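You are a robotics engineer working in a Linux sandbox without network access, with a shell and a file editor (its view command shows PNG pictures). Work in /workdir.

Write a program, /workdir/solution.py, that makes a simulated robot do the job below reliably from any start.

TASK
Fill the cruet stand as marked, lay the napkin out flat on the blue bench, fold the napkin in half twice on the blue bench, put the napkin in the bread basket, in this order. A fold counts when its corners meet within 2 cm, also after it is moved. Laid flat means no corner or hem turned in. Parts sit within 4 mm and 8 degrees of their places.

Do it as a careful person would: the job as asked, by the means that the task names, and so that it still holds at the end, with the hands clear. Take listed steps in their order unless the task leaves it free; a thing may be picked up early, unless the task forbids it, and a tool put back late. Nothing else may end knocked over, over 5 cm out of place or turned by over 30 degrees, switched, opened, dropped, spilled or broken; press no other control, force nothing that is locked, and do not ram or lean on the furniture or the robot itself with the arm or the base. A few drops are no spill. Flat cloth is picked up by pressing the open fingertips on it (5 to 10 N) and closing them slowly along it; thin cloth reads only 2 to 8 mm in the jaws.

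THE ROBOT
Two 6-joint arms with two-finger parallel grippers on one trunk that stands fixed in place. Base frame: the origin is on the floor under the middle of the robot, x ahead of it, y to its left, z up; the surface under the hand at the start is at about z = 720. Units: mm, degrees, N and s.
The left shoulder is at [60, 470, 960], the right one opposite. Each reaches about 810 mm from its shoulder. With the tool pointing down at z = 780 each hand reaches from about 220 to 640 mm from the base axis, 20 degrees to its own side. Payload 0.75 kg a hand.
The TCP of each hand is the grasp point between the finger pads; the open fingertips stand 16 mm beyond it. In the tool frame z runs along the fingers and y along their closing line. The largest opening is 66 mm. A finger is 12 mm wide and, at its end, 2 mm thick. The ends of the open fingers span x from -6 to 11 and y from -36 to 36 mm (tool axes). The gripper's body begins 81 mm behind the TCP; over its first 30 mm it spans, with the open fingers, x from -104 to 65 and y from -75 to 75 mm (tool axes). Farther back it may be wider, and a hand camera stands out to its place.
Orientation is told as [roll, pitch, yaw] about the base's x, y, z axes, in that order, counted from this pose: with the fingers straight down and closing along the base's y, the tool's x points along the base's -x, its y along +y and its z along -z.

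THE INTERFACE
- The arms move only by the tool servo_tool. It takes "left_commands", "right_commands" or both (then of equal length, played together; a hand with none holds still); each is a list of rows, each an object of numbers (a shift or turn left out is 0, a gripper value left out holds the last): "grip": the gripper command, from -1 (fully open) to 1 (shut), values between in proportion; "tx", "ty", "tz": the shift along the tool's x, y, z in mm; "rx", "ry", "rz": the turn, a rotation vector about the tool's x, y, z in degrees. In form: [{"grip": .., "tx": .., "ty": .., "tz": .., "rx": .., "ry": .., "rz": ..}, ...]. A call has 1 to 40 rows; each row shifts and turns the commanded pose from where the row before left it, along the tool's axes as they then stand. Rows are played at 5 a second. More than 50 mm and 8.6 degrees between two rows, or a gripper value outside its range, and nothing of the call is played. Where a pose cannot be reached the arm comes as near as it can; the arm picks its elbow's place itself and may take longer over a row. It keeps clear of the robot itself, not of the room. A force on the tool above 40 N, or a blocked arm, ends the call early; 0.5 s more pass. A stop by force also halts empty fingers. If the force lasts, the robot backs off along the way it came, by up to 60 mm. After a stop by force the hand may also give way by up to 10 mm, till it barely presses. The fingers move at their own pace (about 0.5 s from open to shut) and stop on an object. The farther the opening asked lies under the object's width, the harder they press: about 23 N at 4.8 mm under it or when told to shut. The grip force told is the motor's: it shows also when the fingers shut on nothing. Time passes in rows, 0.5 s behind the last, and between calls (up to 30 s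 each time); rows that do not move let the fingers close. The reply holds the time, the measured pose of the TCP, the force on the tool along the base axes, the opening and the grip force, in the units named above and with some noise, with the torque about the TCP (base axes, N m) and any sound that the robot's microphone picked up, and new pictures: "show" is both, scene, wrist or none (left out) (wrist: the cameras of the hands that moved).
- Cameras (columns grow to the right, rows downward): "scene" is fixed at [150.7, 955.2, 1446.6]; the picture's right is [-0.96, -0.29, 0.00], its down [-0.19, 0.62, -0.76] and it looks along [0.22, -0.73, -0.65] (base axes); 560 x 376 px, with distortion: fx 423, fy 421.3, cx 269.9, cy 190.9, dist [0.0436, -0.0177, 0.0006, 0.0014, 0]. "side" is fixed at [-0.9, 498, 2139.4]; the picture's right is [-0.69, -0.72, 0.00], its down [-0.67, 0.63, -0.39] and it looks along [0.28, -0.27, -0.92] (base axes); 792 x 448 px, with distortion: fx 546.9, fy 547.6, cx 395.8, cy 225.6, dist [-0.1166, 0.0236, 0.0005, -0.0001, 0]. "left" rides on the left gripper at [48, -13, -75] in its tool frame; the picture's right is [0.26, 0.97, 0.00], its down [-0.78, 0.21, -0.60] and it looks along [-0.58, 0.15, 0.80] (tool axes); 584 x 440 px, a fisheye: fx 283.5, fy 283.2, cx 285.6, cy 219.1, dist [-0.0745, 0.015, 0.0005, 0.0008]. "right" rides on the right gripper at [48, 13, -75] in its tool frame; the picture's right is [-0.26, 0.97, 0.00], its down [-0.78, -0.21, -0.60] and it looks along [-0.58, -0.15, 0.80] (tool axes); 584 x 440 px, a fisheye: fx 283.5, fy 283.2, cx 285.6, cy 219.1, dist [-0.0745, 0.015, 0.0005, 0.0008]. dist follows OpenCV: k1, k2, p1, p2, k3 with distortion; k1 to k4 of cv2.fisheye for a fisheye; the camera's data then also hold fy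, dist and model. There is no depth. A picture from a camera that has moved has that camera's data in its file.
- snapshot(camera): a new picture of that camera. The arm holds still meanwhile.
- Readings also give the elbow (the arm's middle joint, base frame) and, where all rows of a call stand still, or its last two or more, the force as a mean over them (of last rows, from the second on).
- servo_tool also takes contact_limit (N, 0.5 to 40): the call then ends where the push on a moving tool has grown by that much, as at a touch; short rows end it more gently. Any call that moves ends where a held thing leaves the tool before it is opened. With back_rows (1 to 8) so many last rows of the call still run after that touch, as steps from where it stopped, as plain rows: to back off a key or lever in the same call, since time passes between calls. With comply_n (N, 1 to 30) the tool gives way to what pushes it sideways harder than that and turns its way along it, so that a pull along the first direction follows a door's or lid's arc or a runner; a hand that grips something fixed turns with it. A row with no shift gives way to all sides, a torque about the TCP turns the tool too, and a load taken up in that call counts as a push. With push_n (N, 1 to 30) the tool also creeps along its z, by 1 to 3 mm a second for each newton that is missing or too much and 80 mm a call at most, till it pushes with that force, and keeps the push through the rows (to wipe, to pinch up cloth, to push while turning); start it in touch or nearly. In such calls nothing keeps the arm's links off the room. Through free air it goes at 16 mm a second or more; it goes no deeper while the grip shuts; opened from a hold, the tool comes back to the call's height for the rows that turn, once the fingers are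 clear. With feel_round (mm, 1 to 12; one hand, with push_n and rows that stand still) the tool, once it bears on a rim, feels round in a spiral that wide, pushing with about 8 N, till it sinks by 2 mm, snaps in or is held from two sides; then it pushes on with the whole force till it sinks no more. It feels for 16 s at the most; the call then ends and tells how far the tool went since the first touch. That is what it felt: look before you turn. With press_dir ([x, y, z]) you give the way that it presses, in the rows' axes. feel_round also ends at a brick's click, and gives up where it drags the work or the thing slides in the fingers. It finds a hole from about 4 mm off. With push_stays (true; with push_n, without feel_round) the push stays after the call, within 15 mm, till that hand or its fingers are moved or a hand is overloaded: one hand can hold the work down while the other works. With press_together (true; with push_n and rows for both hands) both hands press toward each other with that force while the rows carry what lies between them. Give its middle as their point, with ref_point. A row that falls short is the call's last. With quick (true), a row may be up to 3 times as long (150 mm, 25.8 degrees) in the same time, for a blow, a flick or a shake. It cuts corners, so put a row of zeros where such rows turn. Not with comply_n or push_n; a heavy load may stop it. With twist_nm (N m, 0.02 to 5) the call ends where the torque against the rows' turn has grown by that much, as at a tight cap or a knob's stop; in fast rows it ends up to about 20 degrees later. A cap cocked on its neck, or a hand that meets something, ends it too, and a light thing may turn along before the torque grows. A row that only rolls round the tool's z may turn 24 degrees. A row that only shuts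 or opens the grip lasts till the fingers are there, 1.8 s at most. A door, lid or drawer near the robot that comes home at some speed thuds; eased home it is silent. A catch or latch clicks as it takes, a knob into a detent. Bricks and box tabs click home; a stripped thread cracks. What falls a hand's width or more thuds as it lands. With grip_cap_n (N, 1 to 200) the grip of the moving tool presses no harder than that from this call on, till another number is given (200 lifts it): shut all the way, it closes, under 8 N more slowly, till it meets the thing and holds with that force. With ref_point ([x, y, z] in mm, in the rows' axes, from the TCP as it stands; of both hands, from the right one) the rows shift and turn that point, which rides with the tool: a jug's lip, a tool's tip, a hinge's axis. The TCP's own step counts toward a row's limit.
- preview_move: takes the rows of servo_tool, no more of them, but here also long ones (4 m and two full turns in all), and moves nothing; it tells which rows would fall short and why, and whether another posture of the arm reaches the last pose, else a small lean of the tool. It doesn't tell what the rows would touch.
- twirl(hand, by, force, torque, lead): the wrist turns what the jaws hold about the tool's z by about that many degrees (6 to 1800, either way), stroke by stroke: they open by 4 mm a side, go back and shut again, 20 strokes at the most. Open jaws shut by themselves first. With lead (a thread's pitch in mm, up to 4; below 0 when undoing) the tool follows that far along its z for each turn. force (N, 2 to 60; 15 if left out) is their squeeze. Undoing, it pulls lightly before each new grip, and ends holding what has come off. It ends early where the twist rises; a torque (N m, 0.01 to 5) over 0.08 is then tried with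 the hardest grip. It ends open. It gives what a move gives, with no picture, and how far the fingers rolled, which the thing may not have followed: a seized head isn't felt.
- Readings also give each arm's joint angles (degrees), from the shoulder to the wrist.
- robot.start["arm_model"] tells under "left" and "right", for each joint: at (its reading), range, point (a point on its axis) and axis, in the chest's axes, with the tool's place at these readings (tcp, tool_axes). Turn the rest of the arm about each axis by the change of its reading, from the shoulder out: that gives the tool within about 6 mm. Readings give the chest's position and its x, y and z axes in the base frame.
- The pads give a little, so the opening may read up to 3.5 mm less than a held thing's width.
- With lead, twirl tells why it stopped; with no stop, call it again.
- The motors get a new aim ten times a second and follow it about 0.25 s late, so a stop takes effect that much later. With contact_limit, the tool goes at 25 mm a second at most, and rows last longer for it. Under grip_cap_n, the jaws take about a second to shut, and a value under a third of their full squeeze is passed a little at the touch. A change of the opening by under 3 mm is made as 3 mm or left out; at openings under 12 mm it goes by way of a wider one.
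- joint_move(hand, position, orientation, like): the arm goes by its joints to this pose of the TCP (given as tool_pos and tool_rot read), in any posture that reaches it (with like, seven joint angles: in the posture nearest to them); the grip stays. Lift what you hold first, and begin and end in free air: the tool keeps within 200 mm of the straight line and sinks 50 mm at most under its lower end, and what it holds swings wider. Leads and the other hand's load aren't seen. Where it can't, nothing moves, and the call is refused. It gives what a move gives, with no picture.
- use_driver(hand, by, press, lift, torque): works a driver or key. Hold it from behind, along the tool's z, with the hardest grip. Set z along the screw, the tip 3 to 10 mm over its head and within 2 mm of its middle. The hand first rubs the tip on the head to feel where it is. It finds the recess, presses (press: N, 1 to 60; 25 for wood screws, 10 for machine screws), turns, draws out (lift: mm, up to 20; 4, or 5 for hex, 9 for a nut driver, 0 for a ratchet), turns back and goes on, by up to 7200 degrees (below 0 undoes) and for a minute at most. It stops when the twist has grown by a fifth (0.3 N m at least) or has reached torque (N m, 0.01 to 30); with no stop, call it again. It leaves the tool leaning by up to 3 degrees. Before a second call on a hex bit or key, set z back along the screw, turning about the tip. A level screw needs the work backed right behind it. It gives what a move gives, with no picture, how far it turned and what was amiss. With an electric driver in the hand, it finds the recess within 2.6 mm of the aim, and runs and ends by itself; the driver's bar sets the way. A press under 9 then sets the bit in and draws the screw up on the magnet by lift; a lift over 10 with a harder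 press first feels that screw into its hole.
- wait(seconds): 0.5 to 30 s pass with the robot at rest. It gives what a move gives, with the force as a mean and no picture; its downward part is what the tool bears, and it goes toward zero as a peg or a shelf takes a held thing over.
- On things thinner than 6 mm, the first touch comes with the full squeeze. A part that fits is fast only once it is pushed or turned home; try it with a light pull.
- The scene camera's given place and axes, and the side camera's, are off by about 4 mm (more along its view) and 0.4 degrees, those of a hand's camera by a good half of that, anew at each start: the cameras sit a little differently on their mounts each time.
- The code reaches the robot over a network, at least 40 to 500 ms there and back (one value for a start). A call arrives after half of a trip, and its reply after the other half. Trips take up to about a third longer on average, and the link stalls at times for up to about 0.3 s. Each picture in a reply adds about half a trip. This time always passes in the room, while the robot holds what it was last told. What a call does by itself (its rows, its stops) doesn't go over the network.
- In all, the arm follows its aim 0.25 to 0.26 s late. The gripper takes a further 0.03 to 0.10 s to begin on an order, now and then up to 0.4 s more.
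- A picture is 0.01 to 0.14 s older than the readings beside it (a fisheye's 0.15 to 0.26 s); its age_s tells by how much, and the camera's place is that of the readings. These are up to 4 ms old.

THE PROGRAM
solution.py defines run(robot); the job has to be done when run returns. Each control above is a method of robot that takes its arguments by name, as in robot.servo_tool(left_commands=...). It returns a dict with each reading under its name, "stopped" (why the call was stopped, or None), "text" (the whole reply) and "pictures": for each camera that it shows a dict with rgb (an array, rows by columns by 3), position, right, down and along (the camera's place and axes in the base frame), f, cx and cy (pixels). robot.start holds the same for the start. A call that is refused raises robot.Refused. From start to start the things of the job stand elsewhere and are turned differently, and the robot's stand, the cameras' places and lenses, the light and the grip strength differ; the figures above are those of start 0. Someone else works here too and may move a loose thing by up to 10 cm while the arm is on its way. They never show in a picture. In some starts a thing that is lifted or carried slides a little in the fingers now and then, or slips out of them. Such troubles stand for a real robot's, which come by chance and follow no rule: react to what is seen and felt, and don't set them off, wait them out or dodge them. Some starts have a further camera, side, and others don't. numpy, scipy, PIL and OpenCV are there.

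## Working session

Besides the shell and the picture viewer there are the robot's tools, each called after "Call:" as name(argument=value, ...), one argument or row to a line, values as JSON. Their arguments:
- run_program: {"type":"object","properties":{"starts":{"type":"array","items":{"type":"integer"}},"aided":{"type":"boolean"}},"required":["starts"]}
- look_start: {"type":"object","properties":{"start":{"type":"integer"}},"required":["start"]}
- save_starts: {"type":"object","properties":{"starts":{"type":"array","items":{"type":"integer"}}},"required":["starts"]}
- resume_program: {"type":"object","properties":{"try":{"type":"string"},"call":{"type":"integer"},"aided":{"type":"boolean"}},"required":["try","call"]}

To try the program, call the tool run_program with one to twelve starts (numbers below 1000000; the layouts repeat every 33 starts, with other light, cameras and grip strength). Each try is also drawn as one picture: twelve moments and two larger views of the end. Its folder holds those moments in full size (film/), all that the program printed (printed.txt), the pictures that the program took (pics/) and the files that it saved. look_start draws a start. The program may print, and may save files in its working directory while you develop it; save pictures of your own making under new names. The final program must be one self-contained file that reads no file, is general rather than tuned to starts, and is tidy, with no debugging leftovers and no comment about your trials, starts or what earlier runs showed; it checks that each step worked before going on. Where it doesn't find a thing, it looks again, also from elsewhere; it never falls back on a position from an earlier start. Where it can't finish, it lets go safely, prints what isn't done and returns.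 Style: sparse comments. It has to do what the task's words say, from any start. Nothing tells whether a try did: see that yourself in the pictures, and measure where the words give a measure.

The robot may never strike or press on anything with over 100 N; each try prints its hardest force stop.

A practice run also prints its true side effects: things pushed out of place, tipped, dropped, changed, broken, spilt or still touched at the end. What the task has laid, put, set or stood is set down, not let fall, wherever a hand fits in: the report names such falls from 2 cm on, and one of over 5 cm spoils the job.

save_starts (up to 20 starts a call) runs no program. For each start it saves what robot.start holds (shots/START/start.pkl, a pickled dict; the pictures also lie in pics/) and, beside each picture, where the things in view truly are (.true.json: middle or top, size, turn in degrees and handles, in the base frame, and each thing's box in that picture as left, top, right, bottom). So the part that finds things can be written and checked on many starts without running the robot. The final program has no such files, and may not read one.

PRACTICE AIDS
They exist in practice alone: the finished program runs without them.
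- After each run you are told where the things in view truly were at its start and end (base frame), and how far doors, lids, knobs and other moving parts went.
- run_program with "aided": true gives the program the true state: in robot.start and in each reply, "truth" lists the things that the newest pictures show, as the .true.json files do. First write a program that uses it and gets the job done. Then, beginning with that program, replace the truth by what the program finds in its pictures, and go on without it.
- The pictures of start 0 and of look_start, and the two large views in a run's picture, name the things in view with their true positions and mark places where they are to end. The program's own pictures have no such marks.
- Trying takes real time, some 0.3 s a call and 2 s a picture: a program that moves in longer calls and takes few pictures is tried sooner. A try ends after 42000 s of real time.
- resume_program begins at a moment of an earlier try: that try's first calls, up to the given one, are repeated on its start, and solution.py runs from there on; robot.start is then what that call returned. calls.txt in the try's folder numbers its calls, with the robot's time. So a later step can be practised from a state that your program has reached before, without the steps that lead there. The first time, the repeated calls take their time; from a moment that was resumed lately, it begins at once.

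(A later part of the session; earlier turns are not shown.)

```bash
cd /workdir/dev; cat parts/75_scoop.py parts/80_job.py devkit.py x_q.py
```

```text
# ---------------------------------------------------------------- taking several layers by their faces

SLOPE, SKEW, FLIP = 38.0, 18.0, 158.0
GAPE = 40.0
DEEP, FROM_END = 24.0, 32.0
HELD, DEEPER = 22.0, 38.0
ENTRY = [(1, -6, 0.5), (2, 0, 0.5), (3, 6, 0.5), (3, 12, 0.5), (4, 18, 1), (6, DEEP, 4)]  # toward the corner, inward, up
LIFTED, LANDED = (55, DEEP, 68), (29, 19, 10)


def sloped(arm, tip, way, slope, flip=0, width=0):
    """The pose that slopes down along a heading, rolled about its axis, with its lower fingertip at a point."""
    yaw = way + 90 * arm.side
    axes = tool_axes([arm.side * (slope - 90), 0, yaw]) @ about_z(-arm.side * flip)
    return tipped(tip + width / 2 * axes[:, 1] * np.sign(axes[2, 1]), axes, yaw + arm.side * flip)


class Scoop:
    """An edge that a hand takes from outside; along leads from a corner along it."""

    def __init__(self, arm, corner, along, middle, roll=0):
        self.arm, self.corner, self.along, self.roll = arm, corner, unit(along), roll
        across = toward(heading(along) + 90)
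        self.inward = across * np.sign(across @ (middle - corner))
        self.way = heading(self.inward - np.tan(np.radians(SKEW)) * self.along)

    def point(self, along, inside, height):
        return at_height(self.corner + along * self.along + inside * self.inward, BENCH_Z + height)

    def pose(self, along, inside, height, width=0, flip=0, slope=SLOPE):
        return sloped(self.arm, self.point(along, inside, height), self.way, slope, self.roll + flip, width)

    def biting(self, along, inside, height):
        return sloped(self.arm, self.point(along, inside, height), heading(self.inward), 54, -90)

    def peeling(self, back, height, slope=SLOPE, hanging=48):
        """The pose that holds the corner over a point of the diagonal; high up, the cloth hangs flat from it."""
        diagonal = unit(self.along + self.inward)
        low = self.pose(0, 0, 0, slope=slope)
        high = sloped(self.arm, UP, heading(self.inward - self.along), hanging, -90)
        first, last = tool_axes(low[3:]), tool_axes(high[3:])
        axes = turn(np.clip((height - 16) / 80, 0, 1) * turn_of(last @ first.T)) @ first
        return tipped(self.point(HELD, DEEPER, height) + np.r_[back * diagonal, 0], axes, low[5] - 30 * self.arm.side)

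    def hem(self, view, places):
        """How high the cloth's lower edge appears at places along this side."""
        heights = np.arange(-14, 26, 0.5)
        points = self.point(0, 2, 0) + places[:, None, None] * np.r_[self.along, 0] + heights[:, None] * UP
        rgb = sample(smooth(view, 0.8), view.project(points))
        warm = hues(rgb)[1]
        middle = (np.median(warm[:, :6]) + np.percentile(warm[:, -12:][warm[:, -12:] > np.median(warm[:, :6]) + 0.06], 15)) / 2
        cloth = rgb[..., 0] - rgb[..., 2] > middle * (rgb[..., 0] + rgb[..., 2]) + 6
        cloth = ndimage.binary_opening(cloth, np.ones((1, 3)))
        return np.where(cloth.any(1), heights[cloth.argmax(1)], np.nan)

    def tunnel(self, view, nominal):
        """The place along this side where a finger finds the most room under the cloth, and that room."""
        places = np.arange(nominal - 55, nominal + 56.0)
        edge = self.hem(view, places)
        known = np.flatnonzero(~np.isnan(edge))
        if len(known) < 60:
            return nominal, 0
        first = known[0] + np.argmin(edge[known[0]:known[0] + 12]) if known[0] or edge[0] > 15 else 0
        edge = ndimage.median_filter(np.interp(places, places[known], edge[known]), 3)[first:]
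        rise = edge - ndimage.grey_opening(edge, 61, mode="nearest")
        room = ndimage.minimum_filter1d(rise, 11, mode="constant")
        best = np.argmax(room - 0.08 * np.abs(places[first:] - nominal))
        return places[first + best], room[best]

    def height(self):
        pose = self.arm.pose()
        return tip_of(pose)[2] - self.arm.width / 2 * abs(tool_axes(pose[3:])[2, 1]) - BENCH_Z


class Folder:
    def __init__(self, hands):
        self.hands, self.rig, self.survey, self.room = hands, hands.rig, hands.survey, hands.room

    def together(self, scoops, route, speed, width=None, **options):
        grips = None if width is None else {scoop.arm: grip_for(width) for scoop in scoops}
        if self.rig.move({scoop.arm: route(scoop) for scoop in scoops}, speed, grips, **options):
            raise Mishap("the napkin could not be carried")

    def jaws(self, scoops, pose, first, last):
        """Opens or shuts the jaws while the lower finger stays."""
        widths = np.r_[np.linspace(first, last, int(abs(last - first) / 7) + 2)[1:], last]
        self.rig.play({scoop.arm: [pose(scoop, width) for width in widths] for scoop in scoops},
                      {scoop.arm: [grip_for(width) for width in widths] for scoop in scoops})

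    def hump(self, scoop, first, last, force):
        """Raises a hump near the corner by friction; returns where a finger can get under all layers, or None."""
        rig, arm, along = self.rig, scoop.arm, 14 + first / 2
        nominal = along + 6
        self.together([scoop], lambda s: [s.biting(along, -17, 207) + [20, 0, 0, 0, 0, 0]], 220, first)
        for _ in range(2):
            self.together([scoop], lambda s: [s.biting(along, 0, 60), s.biting(along, 23, 45)], 160, first)
            self.together([scoop], lambda s: [s.biting(along, 23, 19)], 90)
            self.hands.bite({arm: scoop.biting(along, 23, 7)}, {arm: scoop.along}, last, force)
            self.debug("bitten")
            self.together([scoop], lambda s: [raised(arm.goal, 3)], 40)
            rig.set_grip({arm: grip_for(last + 22)}, 4)
            self.together([scoop], lambda s: [raised(arm.goal, 35)], 120)
            self.together([scoop], lambda s: [s.biting(nominal, -25, 40), s.biting(nominal, -25, 16)], 120, 66)
            view = rig.look(arm)
            place, room = scoop.tunnel(view, nominal)
            self.debug("tunnel", [scoop])  # dev
            print("tunnel", place, room, scoop.hem(view, np.arange(nominal - 36, nominal + 37, 6.0)))  # dev
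            self.together([scoop], lambda s: [s.biting(nominal, -25, 60)], 120, GAPE)
            if room > 4 and abs(place - nominal) < 20:
                return place
        return None

    def feel_bench(self, scoops, along):
        """Sets the lower fingers down beside the cloth; returns the heights at which they touch."""
        self.together(scoops, lambda s: [s.pose(along, -14, 65, 0, -45, 46), s.pose(along, -14, 20, GAPE),
                                         s.pose(along, -14, 5, GAPE)], 120, GAPE)
        self.rig.settle([scoop.arm for scoop in scoops], 1.5, 3)
        self.together(scoops, lambda s: [s.pose(along, -14, -4, GAPE)], 20, pressing=True)
        return {scoop: scoop.height() for scoop in scoops}

    def slide_in(self, floors, places, steps):
        """Leads the lower fingers under the cloth, just clear of the bench."""
        for back, inside, height in [(0, -14, 3), (0, -12, 1)] + steps:
            self.together(floors, lambda s: [s.pose(places[s] - back, inside, floors[s] + height, GAPE)], 40, pressing=True)

    def clamp(self, scoops, along, inside=DEEP):
        self.together(scoops, lambda s: [s.pose(along, inside, 16, GAPE)], 50)
        self.rig.settle([scoop.arm for scoop in scoops], 2, 2)
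        self.jaws(scoops, lambda s, width: s.pose(along, inside, 16, width), GAPE, 0)
        print("clamp", [scoop.arm.width for scoop in scoops])  # dev

    def take_end(self, creased, open_):
        """Clamps both corners of the strip's end, one under its crease and one through a hump."""
        scoops, nominal = [creased, open_], 46
        self.together([creased], lambda s: [s.pose(nominal, -60, 200, 0, -45, 46)], 220, GAPE)
        place = self.hump(open_, 46, 18, 12)
        if place is None:
            return False
        floors = self.feel_bench(scoops, nominal)
        self.slide_in(floors, {creased: FROM_END + 8, open_: place}, ENTRY)
        self.clamp(scoops, FROM_END)
        self.debug("clamped", scoops)  # dev
        return True

    def pin(self, point, beside):
        """Holds the cloth down under the left hand's open fingertips."""
        arm, hands = self.rig.left, self.hands
        for _, hold in hands.holds(arm, point, heading(point - arm.shoulder[:2]) + 90, 50, (0, 20, -20), 9):
            pose = hold.pose(point, 4)
            if min(between_hands(self.rig.arms, (pose, other), 50) for other in beside) > 25:
                print("pin", hold.yaw, hold.pitch)  # dev
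                hands.approach({arm: pose}, 50)
                hands.touch_down({arm: pose}, 8)
                return
        raise Mishap("the napkin could not be held down")

    def take_stack(self, scoop):
        """Gets a finger under all four layers through a hump, slides it to the loose corners and clamps them."""
        place = self.hump(scoop, 66, 23, 16)
        if place is None:
            return False
        floors = self.feel_bench([scoop], place)
        self.pin(scoop.point(112, 60, 0)[:2], [scoop.pose(place, inside, 5, GAPE) for inside in (-14, DEEPER)])
        self.slide_in(floors, {scoop: place}, ENTRY + [(14, DEEPER, 7)])
        self.debug("under", [scoop])  # dev
        self.jaws([scoop], lambda s, width: s.pose(place - 14, DEEPER, 10, width), GAPE, 7)
        self.debug("narrow")  # dev
        self.together([scoop], lambda s: [s.pose(HELD, DEEPER, 10, 7)], 30)
        self.rig.settle([scoop.arm], 2, 2)
        self.debug("slid", [scoop])  # dev
        self.jaws([scoop], lambda s, width: s.pose(HELD, DEEPER, 10, width), 7, 0)
        print("clamp", scoop.arm.width, tip_of(scoop.arm.pose()))  # dev
        self.debug("clamped", [scoop])  # dev
        self.hands.lift_off([self.rig.left])
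        self.survey.park(self.rig.left)
        return True

    def give_back(self, scoops, grasp, inside):
        """Lays lifted corners down where they were."""
        self.together(scoops, lambda s: [s.pose(grasp + 4, inside, 22), s.pose(grasp - 2, inside, 9)], 60)
        self.jaws(scoops, lambda s, width: s.pose(grasp - 2, inside, 9, width), 0, 20)
        self.together(scoops, lambda s: [s.pose(grasp - 2, -14, 9, 20), s.pose(grasp, -25, 70, 20)], 60)

    def withdraw(self, scoops, flip=0):
        self.together(scoops, lambda s: [s.pose(along, -40, 200, 16, flip * share) for along, share
                                         in zip(range(70, 151, 20), np.linspace(1, 0, 5))], 200)

    def left_behind(self, scoop):
        """How much cloth still lies under a lifted corner."""
        view = self.rig.look(scoop.arm)
        points = [scoop.point(along, inside, 2) for along in range(12, 41, 2) for inside in range(10, 37, 2)]
        return np.mean(hues(sample(smooth(view, 1), view.project(points)))[1] > 0)

    def arc(self, start, end, share):
        """A pose on the way of a corner that is turned over onto another."""
        ahead, high = (1 - np.cos(np.pi * share)) / 2, np.sin(np.pi * share)
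        first, last = start.point(FROM_END, DEEP, 16), end.point(*LANDED)
        return sloped(start.arm, first + ahead * (last - first) + 95 * high * UP,
                      start.way + share * wrap(end.way - start.way), SLOPE + 5 * share - 15 * high, FLIP * share)

    def fold_over(self, napkin):
        """Turns the near end of the strip over onto its far end; tells whether it got hold of both layers."""
        rig = self.rig
        far_left, near_left, near_right, far_right = napkin.upright
        sides = (rig.left, near_left, far_left), (rig.right, near_right, far_right)
        ends = {Scoop(arm, near, far - near, napkin.middle): Scoop(arm, far, near - far, napkin.middle)
                for arm, near, far in sides}
        if not self.take_end(*ends):
            self.withdraw(ends)
            return False
        self.together(ends, lambda s: [s.pose(*LIFTED)], 70)
        under = [self.left_behind(scoop) for scoop in ends]
        print("under", under)
        self.debug("lifted", ends)  # dev
        if max(under) > 0.5 or min(arm.width for arm in rig.arms) < 0.6:
            self.give_back(ends, FROM_END, DEEP)
            self.withdraw(ends)
            return False
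        shares = np.linspace(0, 1, 13)
        self.together(ends, lambda s: [self.arc(s, ends[s], share) for share in shares[3:-1]], 110)
        self.together(ends, lambda s: [self.arc(s, ends[s], 1)], 60)
        rig.settle(rig.arms, 2, 3)
        self.debug("laid")  # dev
        scoops = list(ends.values())
        over = lambda s, inside, height, width: s.pose(LANDED[0], inside, height, width, FLIP, SLOPE + 5)
        self.jaws(scoops, lambda s, width: over(s, *LANDED[1:], width), 0, 16)
        self.together(scoops, lambda s: [over(s, -12, 10, 16), over(s, -25, 70, 16)], 60)
        self.withdraw(scoops, FLIP)
        return True

    def stow(self, napkin):
        """Carries the napkin by its loose corners, which lie far and right, and lays it out in the basket."""
        rig, arm, basket = self.rig, self.rig.right, self.room.basket
        _, _, near, corner = napkin.upright
        scoop = Scoop(arm, corner, near - corner, napkin.middle)
        if not self.take_stack(scoop):
            self.withdraw([scoop])
            return False
        lift = [scoop.peeling(*step) for step in ((12, 45), (35, 80), (85, 130), (140, 185), (165, 250))]
        self.together([scoop], lambda s: lift[:2], 70)
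        under = self.left_behind(scoop)
        print("layers", arm.width, under)  # dev
        self.debug("lifted", [scoop])  # dev
        if under > 0.3 or arm.width < 0.6:
            self.together([scoop], lambda s: lift[:1], 70)
            self.give_back([scoop], HELD, DEEPER)
            self.withdraw([scoop])
            return False
        self.together([scoop], lambda s: lift[2:], 100)
        self.debug("up")  # dev
        target = Scoop(arm, basket[:2] + about_z(basket[2])[:2, :2] @ [80, -90], toward(basket[2] + 180), basket[:2])
        lay = [target.peeling(*step, 58, 40) for step in ((212, 250), (212, 210), (178, 182), (85, 100), (40, 62), (12, 34), (0, 14))]
        self.together([scoop], lambda s: lay[:1], 130)
        rig.wait(1)
        self.debug("over")  # dev
        self.together([scoop], lambda s: lay[1:4], 80)
        self.debug("half")  # dev
        self.together([scoop], lambda s: lay[4:], 60)
        self.debug("laid")  # dev
        print("layers", arm.width)  # dev
        at = lambda inside, height, width: target.pose(HELD, inside, height, width, slope=58)
        self.jaws([scoop], lambda s, width: at(DEEPER, 14, width), 0, 14)
        self.together([scoop], lambda s: [at(8, 26, 14), at(-6, 50, 14), at(-6, 110, 14)], 50)
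        return True

    def see_stowed(self):
        arm, basket = self.rig.right, self.room.basket
        views = [self.survey.see(arm, viewpoint(arm, at_height(basket, BASKET_FLOOR), basket[2], 5, 330))]
        napkin = Napkin(views, self.room, BASKET_FLOOR + 6)
        if napkin.area < 0.08 * SIDE ** 2:
< truncated lines 273-398 >
...       if st: print('STOP',a.name,g.reply['time_s'],st[:90],a.force,e[:3])
            if not st and not k and not pressing and (norm(e[:3])>limit or norm(e[3:])>5): print('OFF',a.name,g.reply['time_s'],path[-1],e,round(a.posture(path[-1])[1]),WHY(g))
        return st
    g.play=p
def strip(g):
    g.robot=None; g.__dict__.pop('play',None); g.__dict__.pop('look',None); g.reply=None
def keep(g,S,name='state.pkl',**more):
    """state for resume_program"""
    d=dict(g.__dict__); 
    for k in ('robot','play','look','reply'): d.pop(k,None)
    sg=S.calibration.sightings
    for s,_ in sg: s.view.rgb=s.view.rgb[:1,:1]
    save(name,dict(rig=d,cal=S.calibration,**more))
def back(robot,path,cls=None):
    d=pickle.load(open(path if '/' in path[:1] else '/workdir/runs/%s/state.pkl'%path,'rb'))
    g=Rig.__new__(Rig); g.__dict__.update(d['rig']); g.robot=robot
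    S=(cls or Survey)(g); S.calibration=d['cal']; g.wait(0.5); watch(g)
    for a in g.arms:
        if not hasattr(a,'command'): a.assume(a.__dict__.pop('drag'))
    return g,S,d
def tru(g):
    """all truth via a fixed camera"""
    out={}
    for c in g.fixed: out.update(T(g.robot.snapshot(camera=c)))
    return out
class Nap:
    def __init__(s,g,S,T0): s.g,s.S,s.T0=g,S,T0
    def __call__(s,tag=None):
        t=T(s.g.robot.snapshot(camera='side' if 'side' in s.g.fixed else 'scene')).get('napkin') or tru(s.g).get('napkin')
        if not t: print(tag,'not in view'); return None
        oc=inside(t['own_corners'],s.S.calibration.stand,s.T0); s.t=t
        if tag: print(tag,oc.round().astype(int).tolist(),t['lies_open'],t['top_z'],{k:v for k,v in t.items() if k not in('box','centre','corners','lies_open','name','own_corners','top_z')} or '')
        return oc
def setup(robot,path):
    g,S,d=back(robot,path); T0=d['T0']; C=S.calibration
    room=Room(C); b=inside(T0['bread basket']['centre'],C.stand,T0); room.basket=np.r_[b[:2],C.stand[2]-T0['cruet stand']['yaw']]; room.ledge=b[0]+85+262
    return g,S,T0,room,Nap(g,S,T0)
def orth(v,grid,z=722):
    px=v.project(at_height(grid.points,z)); return sample(v.rgb,px), sample(blind(v),px,1)==0
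def topview(views,oc=None,low=(190,-130),high=(700,330),step=1.0,z=722):
    """x up, y left; the mean of the views"""
    grid=Grid(low,high,step); acc=0; w=1e-6
    for v in views:
        im,ok=orth(v,grid,z); acc=acc+im*ok[...,None].astype(float); w=w+ok
    im=(acc/w[...,None]).astype(np.uint8)
    f=lambda p:tuple(int(round(k)) for k in (np.array(grid.shape)-1-grid.cell(np.array(p,float)))[::-1])
    im=np.ascontiguousarray(im[::-1,::-1])
    for x in range(200,701,100): cv2.putText(im,str(x),(0,f([x,0])[1]+4),0,.4,(255,255,0),1)
    for y in range(-300,401,100): cv2.putText(im,str(y),(f([0,y])[0]-10,10),0,.4,(255,255,0),1)
    for x in range(200,701,50):
        for y in range(-300,401,50): cv2.circle(im,f([x,y]),1,(255,255,0),-1)
    if oc is not None:
        for k,p in enumerate(oc): cv2.circle(im,f(p),3,(0,255,0),1); cv2.putText(im,str(k),f(p),0,.5,(0,255,0),1)
    return im
def draw(N,oc=None,low=(190,-150),high=(700,350),marks=(),view=None,plain=False):
    im=topview(N.views if view is None else [N.views[view]],oc,low,high)
    f=lambda p:np.round(np.array([high[1]-1-p[1],high[0]-1-p[0]])).astype(np.int32)
    if plain: return im
    if N.area: cv2.polylines(im,[np.array([f(p) for p in N.outline])],True,(0,0,0),1)
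    if N.area:
        for c in N.corners:
            cv2.line(im,tuple(map(int,f(c.tip))),tuple(map(int,f(c.tip+38*toward(c.inward)))),(255,0,255),2)
            cv2.putText(im,'%d/%d'%(100*c.trueness,c.opening),tuple(map(int,f(c.tip-22*toward(c.inward))+[-22,4])),0,.45,(255,255,255),1)
    for p in marks: cv2.drawMarker(im,tuple(map(int,f(p))),(255,0,255),cv2.MARKER_CROSS,12,2)
    return im
def offline(run):
    import glob
    d=pickle.load(open(glob.glob('/workdir/runs/%s*/state.pkl'%run)[0],'rb')); C=d['cal']; T0=d['T0']
    room=Room(C); b=inside(T0['bread basket']['centre'],C.stand,T0); room.basket=np.r_[b[:2],C.stand[2]-T0['cruet stand']['yaw']]; room.ledge=b[0]+85+262
    return room,pickle.load(open(glob.glob('/workdir/runs/%s*/log.pkl'%run)[0],'rb'))
def dry(run):
    import glob
    d=pickle.load(open(glob.glob('/workdir/runs/%s*/state.pkl'%run)[0],'rb')); g=Rig.__new__(Rig); g.__dict__.update(d['rig'])
    S=Survey(g); S.calibration=C=d['cal']; T0=d['T0']
    room=Room(C); b=inside(T0['bread basket']['centre'],C.stand,T0); room.basket=np.r_[b[:2],C.stand[2]-T0['cruet stand']['yaw']]; room.ledge=b[0]+85+262
    return g,S,room
class Shots:
    """numbered pictures + a log of views with the true corners"""
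    def __init__(s,g,H,room,nap): s.g,s.H,s.room,s.nap,s.k,s.log=g,H,room,nap,0,[]; H.debug=s.debug; s.pics=()
    def put(s,im): png('top%02d.png'%s.k,im); s.k+=1
    def debug(s,tag):
        s.nap(tag)
        if tag in s.pics: s.put(s.g.look('scene').rgb)
    def __call__(s,target=None,tag='free'):
        V=s.H.look(np.array([400,s.H.middle] if target is None else target,float)); oc=s.nap(tag); N=Napkin(V,s.room)
        m=s.H.middle; s.put(draw(N,oc,(180,m-230),(660,m+230),view=int(m<0 or 1))); s.log.append(dict(views=V,oc=oc)); save('log.pkl',s.log); return N,oc
def gaps(oc): return {(i,j):(oc[i]-oc[j]).round().astype(int).tolist() for i in range(4) for j in range(i) if norm(oc[i]-oc[j])<80}
def shear(oc):
    a=(oc[0]-oc[1]+oc[3]-oc[2])[:2]; b=(oc[2]-oc[1]+oc[3]-oc[0])[:2]; return round(90-np.degrees(np.arccos(unit(a)@unit(b))),1),round(norm(a)/2),round(norm(b)/2)

class Pics:
    def __init__(s,limit=60): s.k=0; s.limit=limit
    def put(s,im):
        if s.k<s.limit: png('top%02d.png'%s.k,im)
        s.k+=1
    def held(s,view,c,foot,axis):
        im=view.rgb.copy(); fr=Rotation.align_vectors([axis],[UP])[0].as_matrix()
        for z in (0,c.wall/2):
            for p in view.project((c.radius*circle(36)+z*UP)@fr.T+foot): cv2.circle(im,tuple(np.clip(p,-999,999).round().astype(int).tolist()),1,(255,0,255),-1)
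        s.put(im[:380,60:524])
def seated(g):
    Tr={**T(g.robot.snapshot(camera='left')),**tru(g)}; t=Tr.get('cruet stand'); out=[]
    if not t: return 'stand not in view'
    for c in CRUETS:
        if c.name not in Tr: out.append('?'); continue
        e=Tr[c.name]; d=np.array(e['centre'])-on_stand(np.r_[t['centre'][:2],t['yaw']],c.well)
        out.append('%s %.0f z%.0f t%d'%(c.name[:3],norm(d[:2]),e['foot_top_z'][0],e['tilt']))
    return ' | '.join(out)
import contextlib,io
@contextlib.contextmanager
def quiet(name='out.txt'):
    with open(name,'a',buffering=1) as f, contextlib.redirect_stdout(f): yield

class HeldLog:
    def __init__(s,g,S,F): s.g,s.S,s.F,s.log=g,S,F,[]
    def __call__(s,tag,view):
        Tr=T(s.g.robot.snapshot(camera='left')); c=s.F.held
        if 'cruet stand' in Tr: s.T0=Tr
        e=Tr.get(c.name); v=copy.copy(view); v.__dict__.pop('tones',None); v.arm=copy.copy(view.arm)
        p=inside(e['centre'],s.ref[0],s.ref[1]) if e else None
        if e: print('  TRUE',tag,c.name,view.tool[1].T@(p-view.tool[0]),e['tilt'],e['foot_top_z'])
        s.log.append((tag,c.name,v,s.F.foot,e,p))

import glob,os
class Dev:
    """builds the job's objects, fresh or from the checkpoint that matches robot.start"""
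    def __init__(s,robot,old=None):
        s.J=J=Job(robot); s.g=g=J.rig; watch(g); s.S=J.survey; s.room=s.S.room; s.M,s.F,s.H,s.K=J.mover,J.filler,J.hands,J.folder; s.K.debug=s.scooping; s.limit=99
        s.k=0; s.log=[]; s.label='start'; s.ref=None; s.F.debug=lambda *a:None; s.H.debug=s.debug; s.pics=(); s.aided='truth' in robot.start
        t=robot.start['time_s']
        if old:
            d=pickle.load(open('/workdir/runs/%s/state.pkl'%old,'rb')); s.restore(dict(arms=d['rig']['arms'],cal=d['cal'],room=d['room'],ref=(d['room'].stand,d['T0']),shifts=(np.zeros(2),np.zeros(2)),label='filled'))
        elif t>1:
            for f in sorted(glob.glob('/workdir/runs/*/ck_%.1f_*.pkl'%t)):
                d=pickle.load(open(f,'rb'))
                if np.abs(d['arms'][0].joints-g.left.joints).max()+np.abs(d['arms'][1].joints-g.right.joints).max()<0.5: s.restore(d); break
            else: raise SystemExit('no checkpoint')
    def restore(s,d):
        C=s.S.calibration; C.places=d['cal'].places; C.sightings=d['cal'].sightings
        for a,b in zip(s.g.arms,d['arms']): a.__dict__.update(b.__dict__)
        for sg,_ in C.sightings: sg.view.arm=getattr(s.g,sg.view.arm.name)
        by={c.name:c for c in CRUETS}; r=d['room']
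        s.room.ledge,s.room.basket,s.room.loose,s.room.seated=r.ledge,r.basket,{by[c.name]:f for c,f in r.loose.items()},[by[c.name] for c in r.seated]
        s.M.stand_shift,s.M.basket_shift=d['shifts']; s.ref=d['ref']; s.label=d['label']; s.g.wait(0.5)
    def ck(s,label):
        s.g.wait(0.5); s.label=label
        for sg,_ in s.S.calibration.sightings: sg.view.rgb=sg.view.rgb[:1,:1]; sg.view.__dict__.pop('tones',None)
        save('ck_%.1f_%s.pkl'%(s.g.reply['time_s'],label),dict(arms=s.g.arms,cal=s.S.calibration,room=s.room,ref=s.ref,shifts=(s.M.stand_shift,s.M.basket_shift),label=label))
    def mark(s):
        if s.aided: s.ref=(s.room.stand.copy(),tru(s.g))
    def true(s,reply=None):
        if not s.aided: return None
        t=T(reply or {}).get('napkin')
        for c in s.g.fixed+['left','right']:
            t=t or T(s.g.robot.snapshot(camera=c)).get('napkin')
        s.t=t
        return inside(t['own_corners'],*s.ref) if t else None
    def say(s,tag,reply=None):
        oc=s.true(reply)
        if oc is not None: print('%4d'%s.g.reply['time_s'],tag,(oc-[0,0,720]).round().astype(int).tolist(),s.t['lies_open'],'top',int(s.t['top_z']-720),'shear %.1f %d %d'%shear(oc) if s.t['lies_open']>.8 else 'gaps %s'%[int(norm(oc[i]-oc[j])) for i in range(4) for j in range(i) if norm(oc[i]-oc[j])<100])
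        return oc
    def put(s,im,tag=''):
        im=np.ascontiguousarray(im); cv2.putText(im,'%d %s'%(s.k,tag),(40,34),0,.8,(255,255,0),2); png('top%02d.png'%s.k,im); s.k+=1
    def debug(s,tag,N=None,marks=()):
        if N is not None:
            oc=s.say('pic%d %s'%(s.k,tag)); c=np.array([430,0]) if tag[0]=='l' else N.middle.round(); h=260 if tag[0]=='l' else 195 if tag=='fold1' else 130; s.put(cv2.resize(draw(N,oc,c-h,c+h,marks,view=-1,plain=tag[0]!='l'),(520,520)),tag)
            vs=[copy.copy(v) for v in N.views]
            for v in vs: v.__dict__.pop('tones',None); v.arm=copy.copy(v.arm)
            save('look%02d.pkl'%(s.k-1),dict(views=vs,oc=oc,room=s.room,t=getattr(s,'t',None))); s.ck('%s.%d'%(tag,s.k-1))
            print("   seen %.3f" % (N.area / SIDE ** 2), N.sides.round(), "%.1f" % N.shear if N.area > 0.85 * SIDE ** 2 else "", N.tip_gaps.round(), np.round(N.dents), [int(t[2]) for t in N.tips], N.end_widths().round() if tag=='fold1' else '')
            s.limit-=1
            if s.limit<=0 and tag=='look': raise Unfinished('dev limit')
        elif tag in s.pics:
            s.say(tag); p=tip_of(s.g.right.pose()); p[2]=(p[2]+720)/2
            for c in s.cams:
                v=s.g.look(c); r=int(200*v.focal[0]/norm(p-v.position)); m=np.clip(v.project(p),r,np.array(v.rgb.shape[1::-1])-r).astype(int)
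                s.put(cv2.resize(v.rgb[m[1]-r:m[1]+r,m[0]-r:m[0]+r],(520,520),interpolation=cv2.INTER_CUBIC),tag)
        elif tag in s.says: s.say(tag)
    says=(); zooms=False; cams=('scene',)
    def scooping(s,tag,scoops=()):
        for c in scoops if s.zooms else ():
            v=s.g.look(c.arm); w=copy.copy(v); w.arm=copy.copy(v.arm); k=copy.copy(c); k.arm=w.arm; save('scoop%02d.pkl'%s.k,(tag,w,k)); r=130 if tag=='tunnel' else 150; m=np.clip(v.project(c.point(45,0,5)),r,[584-r,440-r]).astype(int); v.rgb=(255*(v.rgb/255.)**0.6).astype(np.uint8)
            s.put(cv2.resize(np.rot90(v.rgb[m[1]-r:m[1]+r,m[0]-r:m[0]+r],2 if tag=='tunnel' else -c.arm.side),(520,520),interpolation=cv2.INTER_CUBIC),tag)
        s.debug(tag)
def previews(g):
    """tells when the robot's own preview objects to a two-hand call"""
    robot=g.robot
    class R:
        def __getattr__(s,k): return getattr(robot,k)
        def servo_tool(s,**k):
            rows={n:v for n,v in k.items() if n.endswith('_commands')}
            if len(rows)==2:
                t=robot.preview_move(**rows)['text']
                if 'short' in t: print('PREVIEW',len(rows['left_commands']),t[:420].replace('\n',' '))
            t0=g.reply['time_s']; r=robot.servo_tool(**k); x=WHY_(r)
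            if x: print('TEXT',r['time_s'],x)
            return r
    g.robot=R()
def WHY_(r): return ' / '.join(l for l in r['text'].split('\n') if not l.startswith(('left_','right_','time_s','chest','left joints allow','right joints allow','truth')))[:300]

def keepview(name,*views,**more):
    vs=[copy.copy(v) for v in views]
    for v in vs: v.__dict__.pop('tones',None); v.arm=copy.copy(v.arm)
    save(name,dict(views=vs,**more))
def whole(robot,limit=24,zooms=True,setup=None):
    import traceback
    D=Dev(robot); g,S,M,F,H,K,J=D.g,D.S,D.M,D.F,D.H,D.K,D.J; D.zooms=zooms; D.limit=limit
    if setup: setup(D)
    with quiet():
        try:
            if D.label=='start':
                V=S.begin(); D.mark(); keepview('empty.pkl',*V[-5:-4],room=D.room); D.ck('begun')
                try: F.fill(V)
                finally:
                    if D.aided: print('SEATED',seated(g))
                D.ck('filled')
            if D.label=='begun': F.fill([]); print('SEATED',seated(g)); D.ck('filled')
            if D.label=='filled':
                keepview('full.pkl',S.find_stand(),room=D.room); J.clear_bench(); D.mark(); D.ck('room')
            if D.label.startswith('fold'):
                N=H.see(D.label[:5])
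                if D.label.startswith('fold1') and K.fold_over(N): N=H.see('fold2')
                if N.is_square() and J.stow(N)[1]: print('DONE',g.reply['time_s']); return
            J.do_napkin(); print('DONE',g.reply['time_s'])
        except Exception: traceback.print_exc(file=sys.stdout)
        finally:
            if D.putback:
                try: J.finish(); print('FINISHED',g.reply['time_s'])
                except Exception: traceback.print_exc(file=sys.stdout)
Dev.putback=True
import sys
def loadv(f,ref,width=66):
    """a picture of the run's pics folder as a View; ref = any View of that arm"""
    import json
    p=json.load(open(f[:-4]+'.json')); p['rgb']=np.ascontiguousarray(cv2.imread(f)[...,::-1]); v=View(p); a=copy.copy(ref.arm)
    p0,r0=ref.told_tool; R=v.told[1]@(r0.T@ref.told[1]).T; P=v.told[0]-R@r0.T@(ref.told[0]-p0)
    ang=tool_angles(R); e=a.errors; a.errors=e*0; q=a.posture(np.r_[P,ang])[0]; a.errors=e; a.joints=q; a.width=width
    return View(p,a)
from devkit import *
def go(robot,setup=None):
    D=Dev(robot); g,S,H,K,J=D.g,D.S,D.H,D.K,D.J; D.zooms=True; D.says=('laid','lifted','under','clamped','slid','tunnel','narrow')
    if setup: setup(D)
    N=H.see(D.label[:5])
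    if D.label.startswith('fold1'):
        if not K.fold_over(N): H.see('fold1'); return
        N=H.see('fold2')
    print(J.stow(N)[1])
```

```bash
cd /workdir/dev; tail -5 parts/75_scoop.py; cat parts/80_job.py parts/52_mover.py; cat parts/30_room.py
```

```text
        napkin = Napkin(views, self.room, BASKET_FLOOR + 6)
        if napkin.area < 0.08 * SIDE ** 2:
            return self.hands.see()
        self.hands.debug("stowed", napkin)
        return napkin


# ---------------------------------------------------------------- the job

class Job:
    def __init__(self, robot):
        self.rig = Rig(robot)
        self.survey = Survey(self.rig)
        self.mover = Mover(self.rig, self.survey)
        self.filler = Filler(self.rig, self.survey, self.mover)
        self.hands = Hands(self.rig, self.survey)
        self.folder = Folder(self.hands)

    def fold_twice(self, napkin):
        """Returns the napkin as it then lies, and whether it is folded twice."""
        napkin = self.hands.halve(napkin)
        for _ in range(3):
            if not napkin.is_strip():
                break
            if self.folder.fold_over(napkin):
                napkin = self.hands.see("fold2")
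                return napkin, napkin.is_square()
            napkin = self.hands.see("fold1")
        return napkin, False

    def stow(self, napkin):
        """Returns the napkin as it then lies, and whether that is folded in the basket."""
        self.survey.park(self.rig.left)
        self.survey.see_basket()
        for _ in range(3):
            if self.folder.stow(napkin):
                napkin = self.folder.see_stowed()
                return napkin, napkin.is_square() and self.survey.room.in_basket(napkin.outline)
            napkin = self.hands.see("fold2")
            if not napkin.is_square():
                break
        return napkin, False

    def do_napkin(self):
        napkin = self.hands.see()
        for _ in range(6):
            try:
                napkin, done = self.fold_twice(self.hands.flatten(napkin))
                if done:
                    napkin, done = self.stow(napkin)
                if done:
                    return
            except Mishap as mishap:
                print("mishap", mishap)
                self.hands.put_down()
                napkin = self.hands.see()
        raise Unfinished("the napkin is not folded in the basket")

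    def clear_bench(self):
        self.survey.park(self.rig.left)
        self.survey.see_basket()
        self.survey.park(self.rig.right)
        self.survey.find_stand()
        self.mover.make_room()

    def free_hands(self):
        if self.filler.held:
            self.filler.recover()
        self.hands.put_down()

    def attempt(self, step):
        """Carries out a step, beginning it again after a mishap."""
        for _ in range(3):
            try:
                return step()
            except Mishap as mishap:
                trouble = mishap
                with contextlib.suppress(Mishap):
                    self.free_hands()
        raise Unfinished(trouble)

    def finish(self):
        self.mover.put_back()
        napkin = self.folder.see_stowed()
        self.survey.park(self.rig.right)
        if not (napkin.is_square() and self.survey.room.in_basket(napkin.outline)):
            raise Unfinished("the napkin does not look neatly folded in the basket")

    def give_up(self, troubles):
        for step in (self.free_hands, self.mover.put_back):
            with contextlib.suppress(*troubles):
                step()


def run(robot):
    job = Job(robot)
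    steps = {"filling the cruet stand": lambda: job.filler.fill(job.survey.begin()),
             "making room on the bench": job.clear_bench,
             "spreading and folding the napkin and putting it in the basket": job.do_napkin,
             "putting the stand and the basket back": job.finish}
    troubles = (Unfinished, Mishap, robot.Refused, ValueError, IndexError, cv2.error)
    for index, step in enumerate(steps.values()):
        try:
            job.attempt(step)
        except troubles as trouble:
            job.give_up(troubles)
            print("Stopped: %s. Not done: %s." % (trouble, "; ".join(list(steps)[index:])))  # keep
            return
    print("The cruet stand is filled and the folded napkin is in the bread basket.")  # keep


# ---------------------------------------------------------------- making room on the bench

ZONE = 250.0  # the napkin needs the bench clear this far to each side
BASKET_OUT = 390.0  # nearer than this, the hand cannot lay the napkin in
LEEWAY = 34.0  # how far from its place the stand may be left


class Mover:
    """Slides the stand and the basket along the bench, and keeps count so that they can be put back."""

    def __init__(self, rig, survey):
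        self.rig, self.survey, self.room = rig, survey, survey.room
        self.stand_shift, self.basket_shift = np.zeros(2), np.zeros(2)

    def draw(self, arm, pose, width, step):
        """Grips from above and draws the thing along; returns how far it went in the hand."""
        rig = self.rig
        step = np.r_[step, 0, 0, 0, 0]
        self.survey.go(arm, raised(pose, 50), width)
        rig.travel({arm: [pose]}, 60)
        rig.settle([arm], 1.5, 3)
        rig.set_grip({arm: 1}, 4)
        start = arm.pose()
        print("draw", arm.width, step[:2])
        if 1.5 < arm.width < width - 6:
            rig.move({arm: [raised(pose + step, 1)]}, 45, pressing=True)
            rig.move({arm: [raised(arm.pose(), -1)]}, 45, pressing=True)
        moved = (arm.pose() - start)[:2]
        rig.set_grip({arm: grip_for(width)}, 4)
        rig.travel({arm: [within_reach(arm, raised(arm.goal, 60), 2)]}, 70)
        return moved

    def slide_stand(self, step):
        arm, room = self.rig.left, self.room
        ring = at_height(on_stand(room.stand, np.r_[HANDLE, 0]), HANDLE_TOP - 8)
        radial = heading(ring - arm.shoulder)
        moved = self.draw(arm, np.r_[ring, 0, 0, radial + (room.stand[2] - radial) % 180 - 90], 24, step)
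        self.stand_shift += moved
        self.survey.find_stand(room.stand + np.r_[moved, 0])

    def slide_basket(self, step):
        arm, room = self.rig.right, self.room
        rim = room.basket[:2] + (BASKET_HALF - 7) * toward(room.basket[2] - 90)
        moved = self.draw(arm, np.r_[rim, BASKET_RIM + 2, 0, 0, room.basket[2]], 34, step)
        self.basket_shift += moved
        room.basket = room.basket + np.r_[moved, 0]
        self.survey.see_basket()

    def free_step(self, step):
        """As much of a shift as the stand has room for."""
        room = self.room
        rim = on_stand(room.stand, box_surface((-85, 85), (-70, 70), (0, 0), 15))
        feet = np.array([foot + np.r_[-cruet.radius, 0, cruet.height - 30] for cruet, foot in room.feet().items()
                         if cruet in room.seated] + [rim[0]])
        points = np.vstack([rim, feet])
        gaps = [room.gap(points + np.r_[share * step, 0], ["stand"] + room.seated).min() for share in np.linspace(0, 1, 21)]
        return step * (np.argmin(np.r_[np.array(gaps) > min(8, gaps[0] - 0.5), False]) - 1) / 20

    def make_room(self):
        room, square = self.room, np.array([[1, 1, 0], [1, -1, 0], [-1, 1, 0], [-1, -1, 0]])
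        for _ in range(3):
            lack = ZONE - on_stand(room.stand, square * np.r_[STAND_HALF, 0])[:, 1].min()
            if lack > 15:
                self.slide_stand(self.free_step(np.array([0, lack])))
        for _ in range(3):
            reach = room.basket[1] + BASKET_HALF * np.abs(toward(room.basket[2])).sum()
            step = np.array([max(BASKET_OUT - room.basket[0], 0), min(-ZONE - reach, 0)])
            if norm(step) > 15:
                self.slide_basket(step)

    def put_back(self):
        for _ in range(4):
            if norm(self.basket_shift) > 10:
                self.survey.see_basket()
                self.slide_basket(-self.basket_shift)
        self.survey.park(self.rig.right)
        for _ in range(4):
            excess = self.stand_shift - [np.clip(self.stand_shift[0], -LEEWAY, LEEWAY), 0]
            if norm(excess) > 8:
                self.survey.find_stand()
                self.slide_stand(self.free_step(-excess))
        self.survey.park(self.rig.left)
        if norm(self.basket_shift) > 45 or norm(self.stand_shift) > 48:
            raise Unfinished("the stand or the basket is not back in its place")


# ---------------------------------------------------------------- clearance

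TIP = 16.0
TOUCH_Z = BENCH_Z + 3
DECK_EDGE, DECK_TOP = 181.0, 838.0
PEDESTAL_RADIUS, PEDESTAL_TOP = 105.0, 920.0
BASKET_HALF, BASKET_FLOOR, BASKET_RIM = 125.0, BENCH_Z + 6, BENCH_Z + 30


def box_surface(x, y, z, step):
    axes = [np.linspace(a, b, int(abs(b - a) / step) + 2) for a, b in (x, y, z)]
    points = np.stack(np.meshgrid(*axes, indexing="ij"), -1)
    inner = np.zeros(points.shape[:3], bool)
    inner[1:-1, 1:-1, 1:-1] = True
    return points[~inner]


@functools.lru_cache(None)
def hand_shape(side, width):
    """Points on the gripper in the tool frame."""
    parts = [box_surface((-28, 25), (-75, 75), (-97, -72), 14),
             box_surface((25, 65), (-26 * side, 0), (-92, -68), 14),
             box_surface((-117, -40), (-28, 28), (-137, -93), 16),
             box_surface((-40, 25), (-25, 25), (-225, -97), 20)]
    for sign, z in itertools.product((1, -1), np.linspace(-72, TIP, 12)):
        low, high, thick = (np.interp(z, (-72, -50, -25, 0, TIP), values)
                            for values in ((-28, -24, -17, -8, -6), (28, 28, 20, 13, 11), (24, 22, 15, 8, 3)))
        parts.append([[x, sign * (width / 2 + y), z] for x in np.linspace(low, high, 4) for y in (0, thick)])
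    return np.vstack(parts)


def hand_points(arm, pose, width):
    return hand_shape(arm.side, int(width)) @ tool_axes(pose[3:]).T + pose[:3]


def link_points(arm, pose):
    """Points along the middles of the forearm and the upper arm."""
    q = arm.posture(pose)[0] + arm.errors[:6]
    elbow = arm.shoulder + arm.upper * (about_z(-arm.side * q[0]) @ about_y(q[1] + arm.crank))[:, 2]
    wrist = pose[:3] - arm.hand * tool_axes(pose[3:])[:, 2]
    return np.vstack([np.linspace(wrist, elbow, 12), np.linspace(elbow, arm.shoulder, 8)[1:5]])


def outside(*depths):
    """The distance from a solid, given how far a point lies beyond each of its perpendicular bounds."""
    return (np.sqrt(sum(np.maximum(depth, 0) ** 2 for depth in depths))
            + np.minimum(functools.reduce(np.maximum, depths), 0))


def from_post(points, xy, radius, top):
    return outside(norm(points[..., :2] - xy[:2]) - radius, points[..., 2] - top)


def from_block(points, place, half, top):
    local = np.abs((points[..., :2] - place[:2]) @ about_z(place[2])[:2, :2]) - half
    return outside(local[..., 0], local[..., 1], points[..., 2] - top)


def from_deck(points):
    return outside(points[..., 0] - DECK_EDGE, points[..., 2] - DECK_TOP, DECK_TOP - 52 - points[..., 2])


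def from_stand(points, stand):
    local = (points - on_stand(stand, np.r_[HANDLE, 0])) @ about_z(stand[2])
    ring = outside(np.abs(local[..., 0]) - 3, norm(local[..., 1:] - [0, HANDLE_TOP - 21 - STAND_TOP]) - 22)
    return np.minimum.reduce([from_block(points, stand, STAND_HALF, STAND_TOP), ring,
                              from_post(points, on_stand(stand, np.r_[HANDLE, 0]), 4, HANDLE_TOP - 20)])


class Room:
    """What is known to stand on and around the bench."""

    def __init__(self, calibration):
        self.calibration = calibration
        self.ledge, self.basket, self.seated = None, None, []
        self.loose, self.lying = {}, {}  # the feet of the cruets on the bench, and the axes of those that lie

    @property
    def stand(self):
        return self.calibration.stand

    def seat(self, cruet, stand=None):
        return at_height(on_stand(self.stand if stand is None else stand, cruet.well), WELL_FLOOR)

    def feet(self, stand=None):
        return {**self.loose, **{cruet: self.seat(cruet, stand) for cruet in self.seated}}

    def forget(self, cruet):
        self.lying.pop(cruet, None)
        return self.loose.pop(cruet, None)

    def hidden(self, view, margin=6, but=None, stand=None):
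        """Where a picture shows fingers or cruets."""
        mask = blind(view, margin)
        for cruet, foot in self.feet(stand).items():
            for points in cruet.rings(foot, self.lying.get(cruet, UP), 2) if cruet is not but else ():
                points[:, 2] = np.maximum(points[:, 2], STAND_TOP if cruet in self.seated else 0)
                paint_hull(mask, view, points)
        return mask

    def in_basket(self, points, margin=0):
        return from_block(at_height(points, 0), self.basket, BASKET_HALF, 2000).max() < -margin

    @property
    def front(self):
        return max(self.ledge[0] - 540, DECK_EDGE)

    def before_ledge(self, points):
        return self.ledge[0] + self.ledge[1] * points[..., 1] - points[..., 0]

    def gap(self, points, without=()):
        """How far each point is from the nearest thing, the bench's top aside."""
        z, gaps = points[..., 2], [from_deck(points)]
        if self.ledge:
            gaps.append(self.before_ledge(points) - 4 + 0.6 * np.maximum(z - BENCH_Z - 60, 0))
        if self.basket is not None and "basket" not in without:
            gaps.append(np.maximum(from_block(points, self.basket, BASKET_HALF, BASKET_RIM),
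                                   -from_block(points, self.basket, BASKET_HALF - 14, 2000)))
        if "stand" not in without:
            gaps.append(from_stand(points, self.stand))
        for cruet, foot in self.feet().items():
            if cruet not in without:
                axis = self.lying.get(cruet, UP)
                along, apart = (points - foot) @ axis, norm(np.cross(points - foot, axis))
                gaps += [outside(apart - radius, np.maximum(along - top, -along)) for radius, top in cruet.steps]
        return np.minimum.reduce(gaps)

    def clearance(self, arm, pose, width, without=()):
        points = hand_points(arm, pose, width)
        body = points[(points - pose[:3]) @ tool_axes(pose[3:])[:, 2] < -25]
        position, axes = arm.forward(arm.posture(pose)[0])
        told = hand_shape(arm.side, int(width)) @ axes.T + position  # the robot guards itself by its readings
        return min(self.gap(points, without).min(), body[:, 2].min() - BENCH_Z, from_deck(told).min() + 4,
                   from_post(told, arm.shoulder, PEDESTAL_RADIUS, PEDESTAL_TOP).min() - 2,
                   self.gap(link_points(arm, pose), without).min() - 30)


def between_hands(arms, poses, width):
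    clouds = [(hand_points(arm, pose, width), link_points(arm, pose)) for arm, pose in zip(arms, poses)]
    return min(cKDTree(a).query(b)[0].min() - 30 * (i + j) - 4
               for (i, a), (j, b) in itertools.product(enumerate(clouds[0]), enumerate(clouds[1])))


def tip_of(pose):
    return pose[:3] + TIP * tool_axes(pose[3:])[:, 2]


def tipped(tip, axes, yaw):
    """The pose with the fingertips at a point, its yaw near the given one."""
    angles = tool_angles(axes)
    angles[2] = yaw + wrap(angles[2] - yaw)
    return np.r_[tip - TIP * axes[:, 2], angles]


def leaned(arm, pose, spare=14):
    """The pose, leaning outward about the fingertips as far as the reach asks."""
    tip, axes = tip_of(pose), tool_axes(pose[3:])
    hinge = np.cross(unit(np.r_[tip[:2] - arm.shoulder[:2], 0]), UP)
    best = (-999, pose)
    for tilt in range(0, 46 if tip[2] < BENCH_Z + 60 else 76, 3):
        moved = tipped(tip, turn(tilt * hinge) @ axes, pose[5])
        room = arm.posture(moved)[1]
        if room > (spare if tip[2] > BENCH_Z + 120 else 5):
            return moved
        best = max(best, (room - tilt / 10, moved), key=lambda entry: entry[0])
    return best[1]


def leaning(arm, tip, yaw):
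    return leaned(arm, tipped(tip, tool_axes([0, 0, yaw]), yaw))
```

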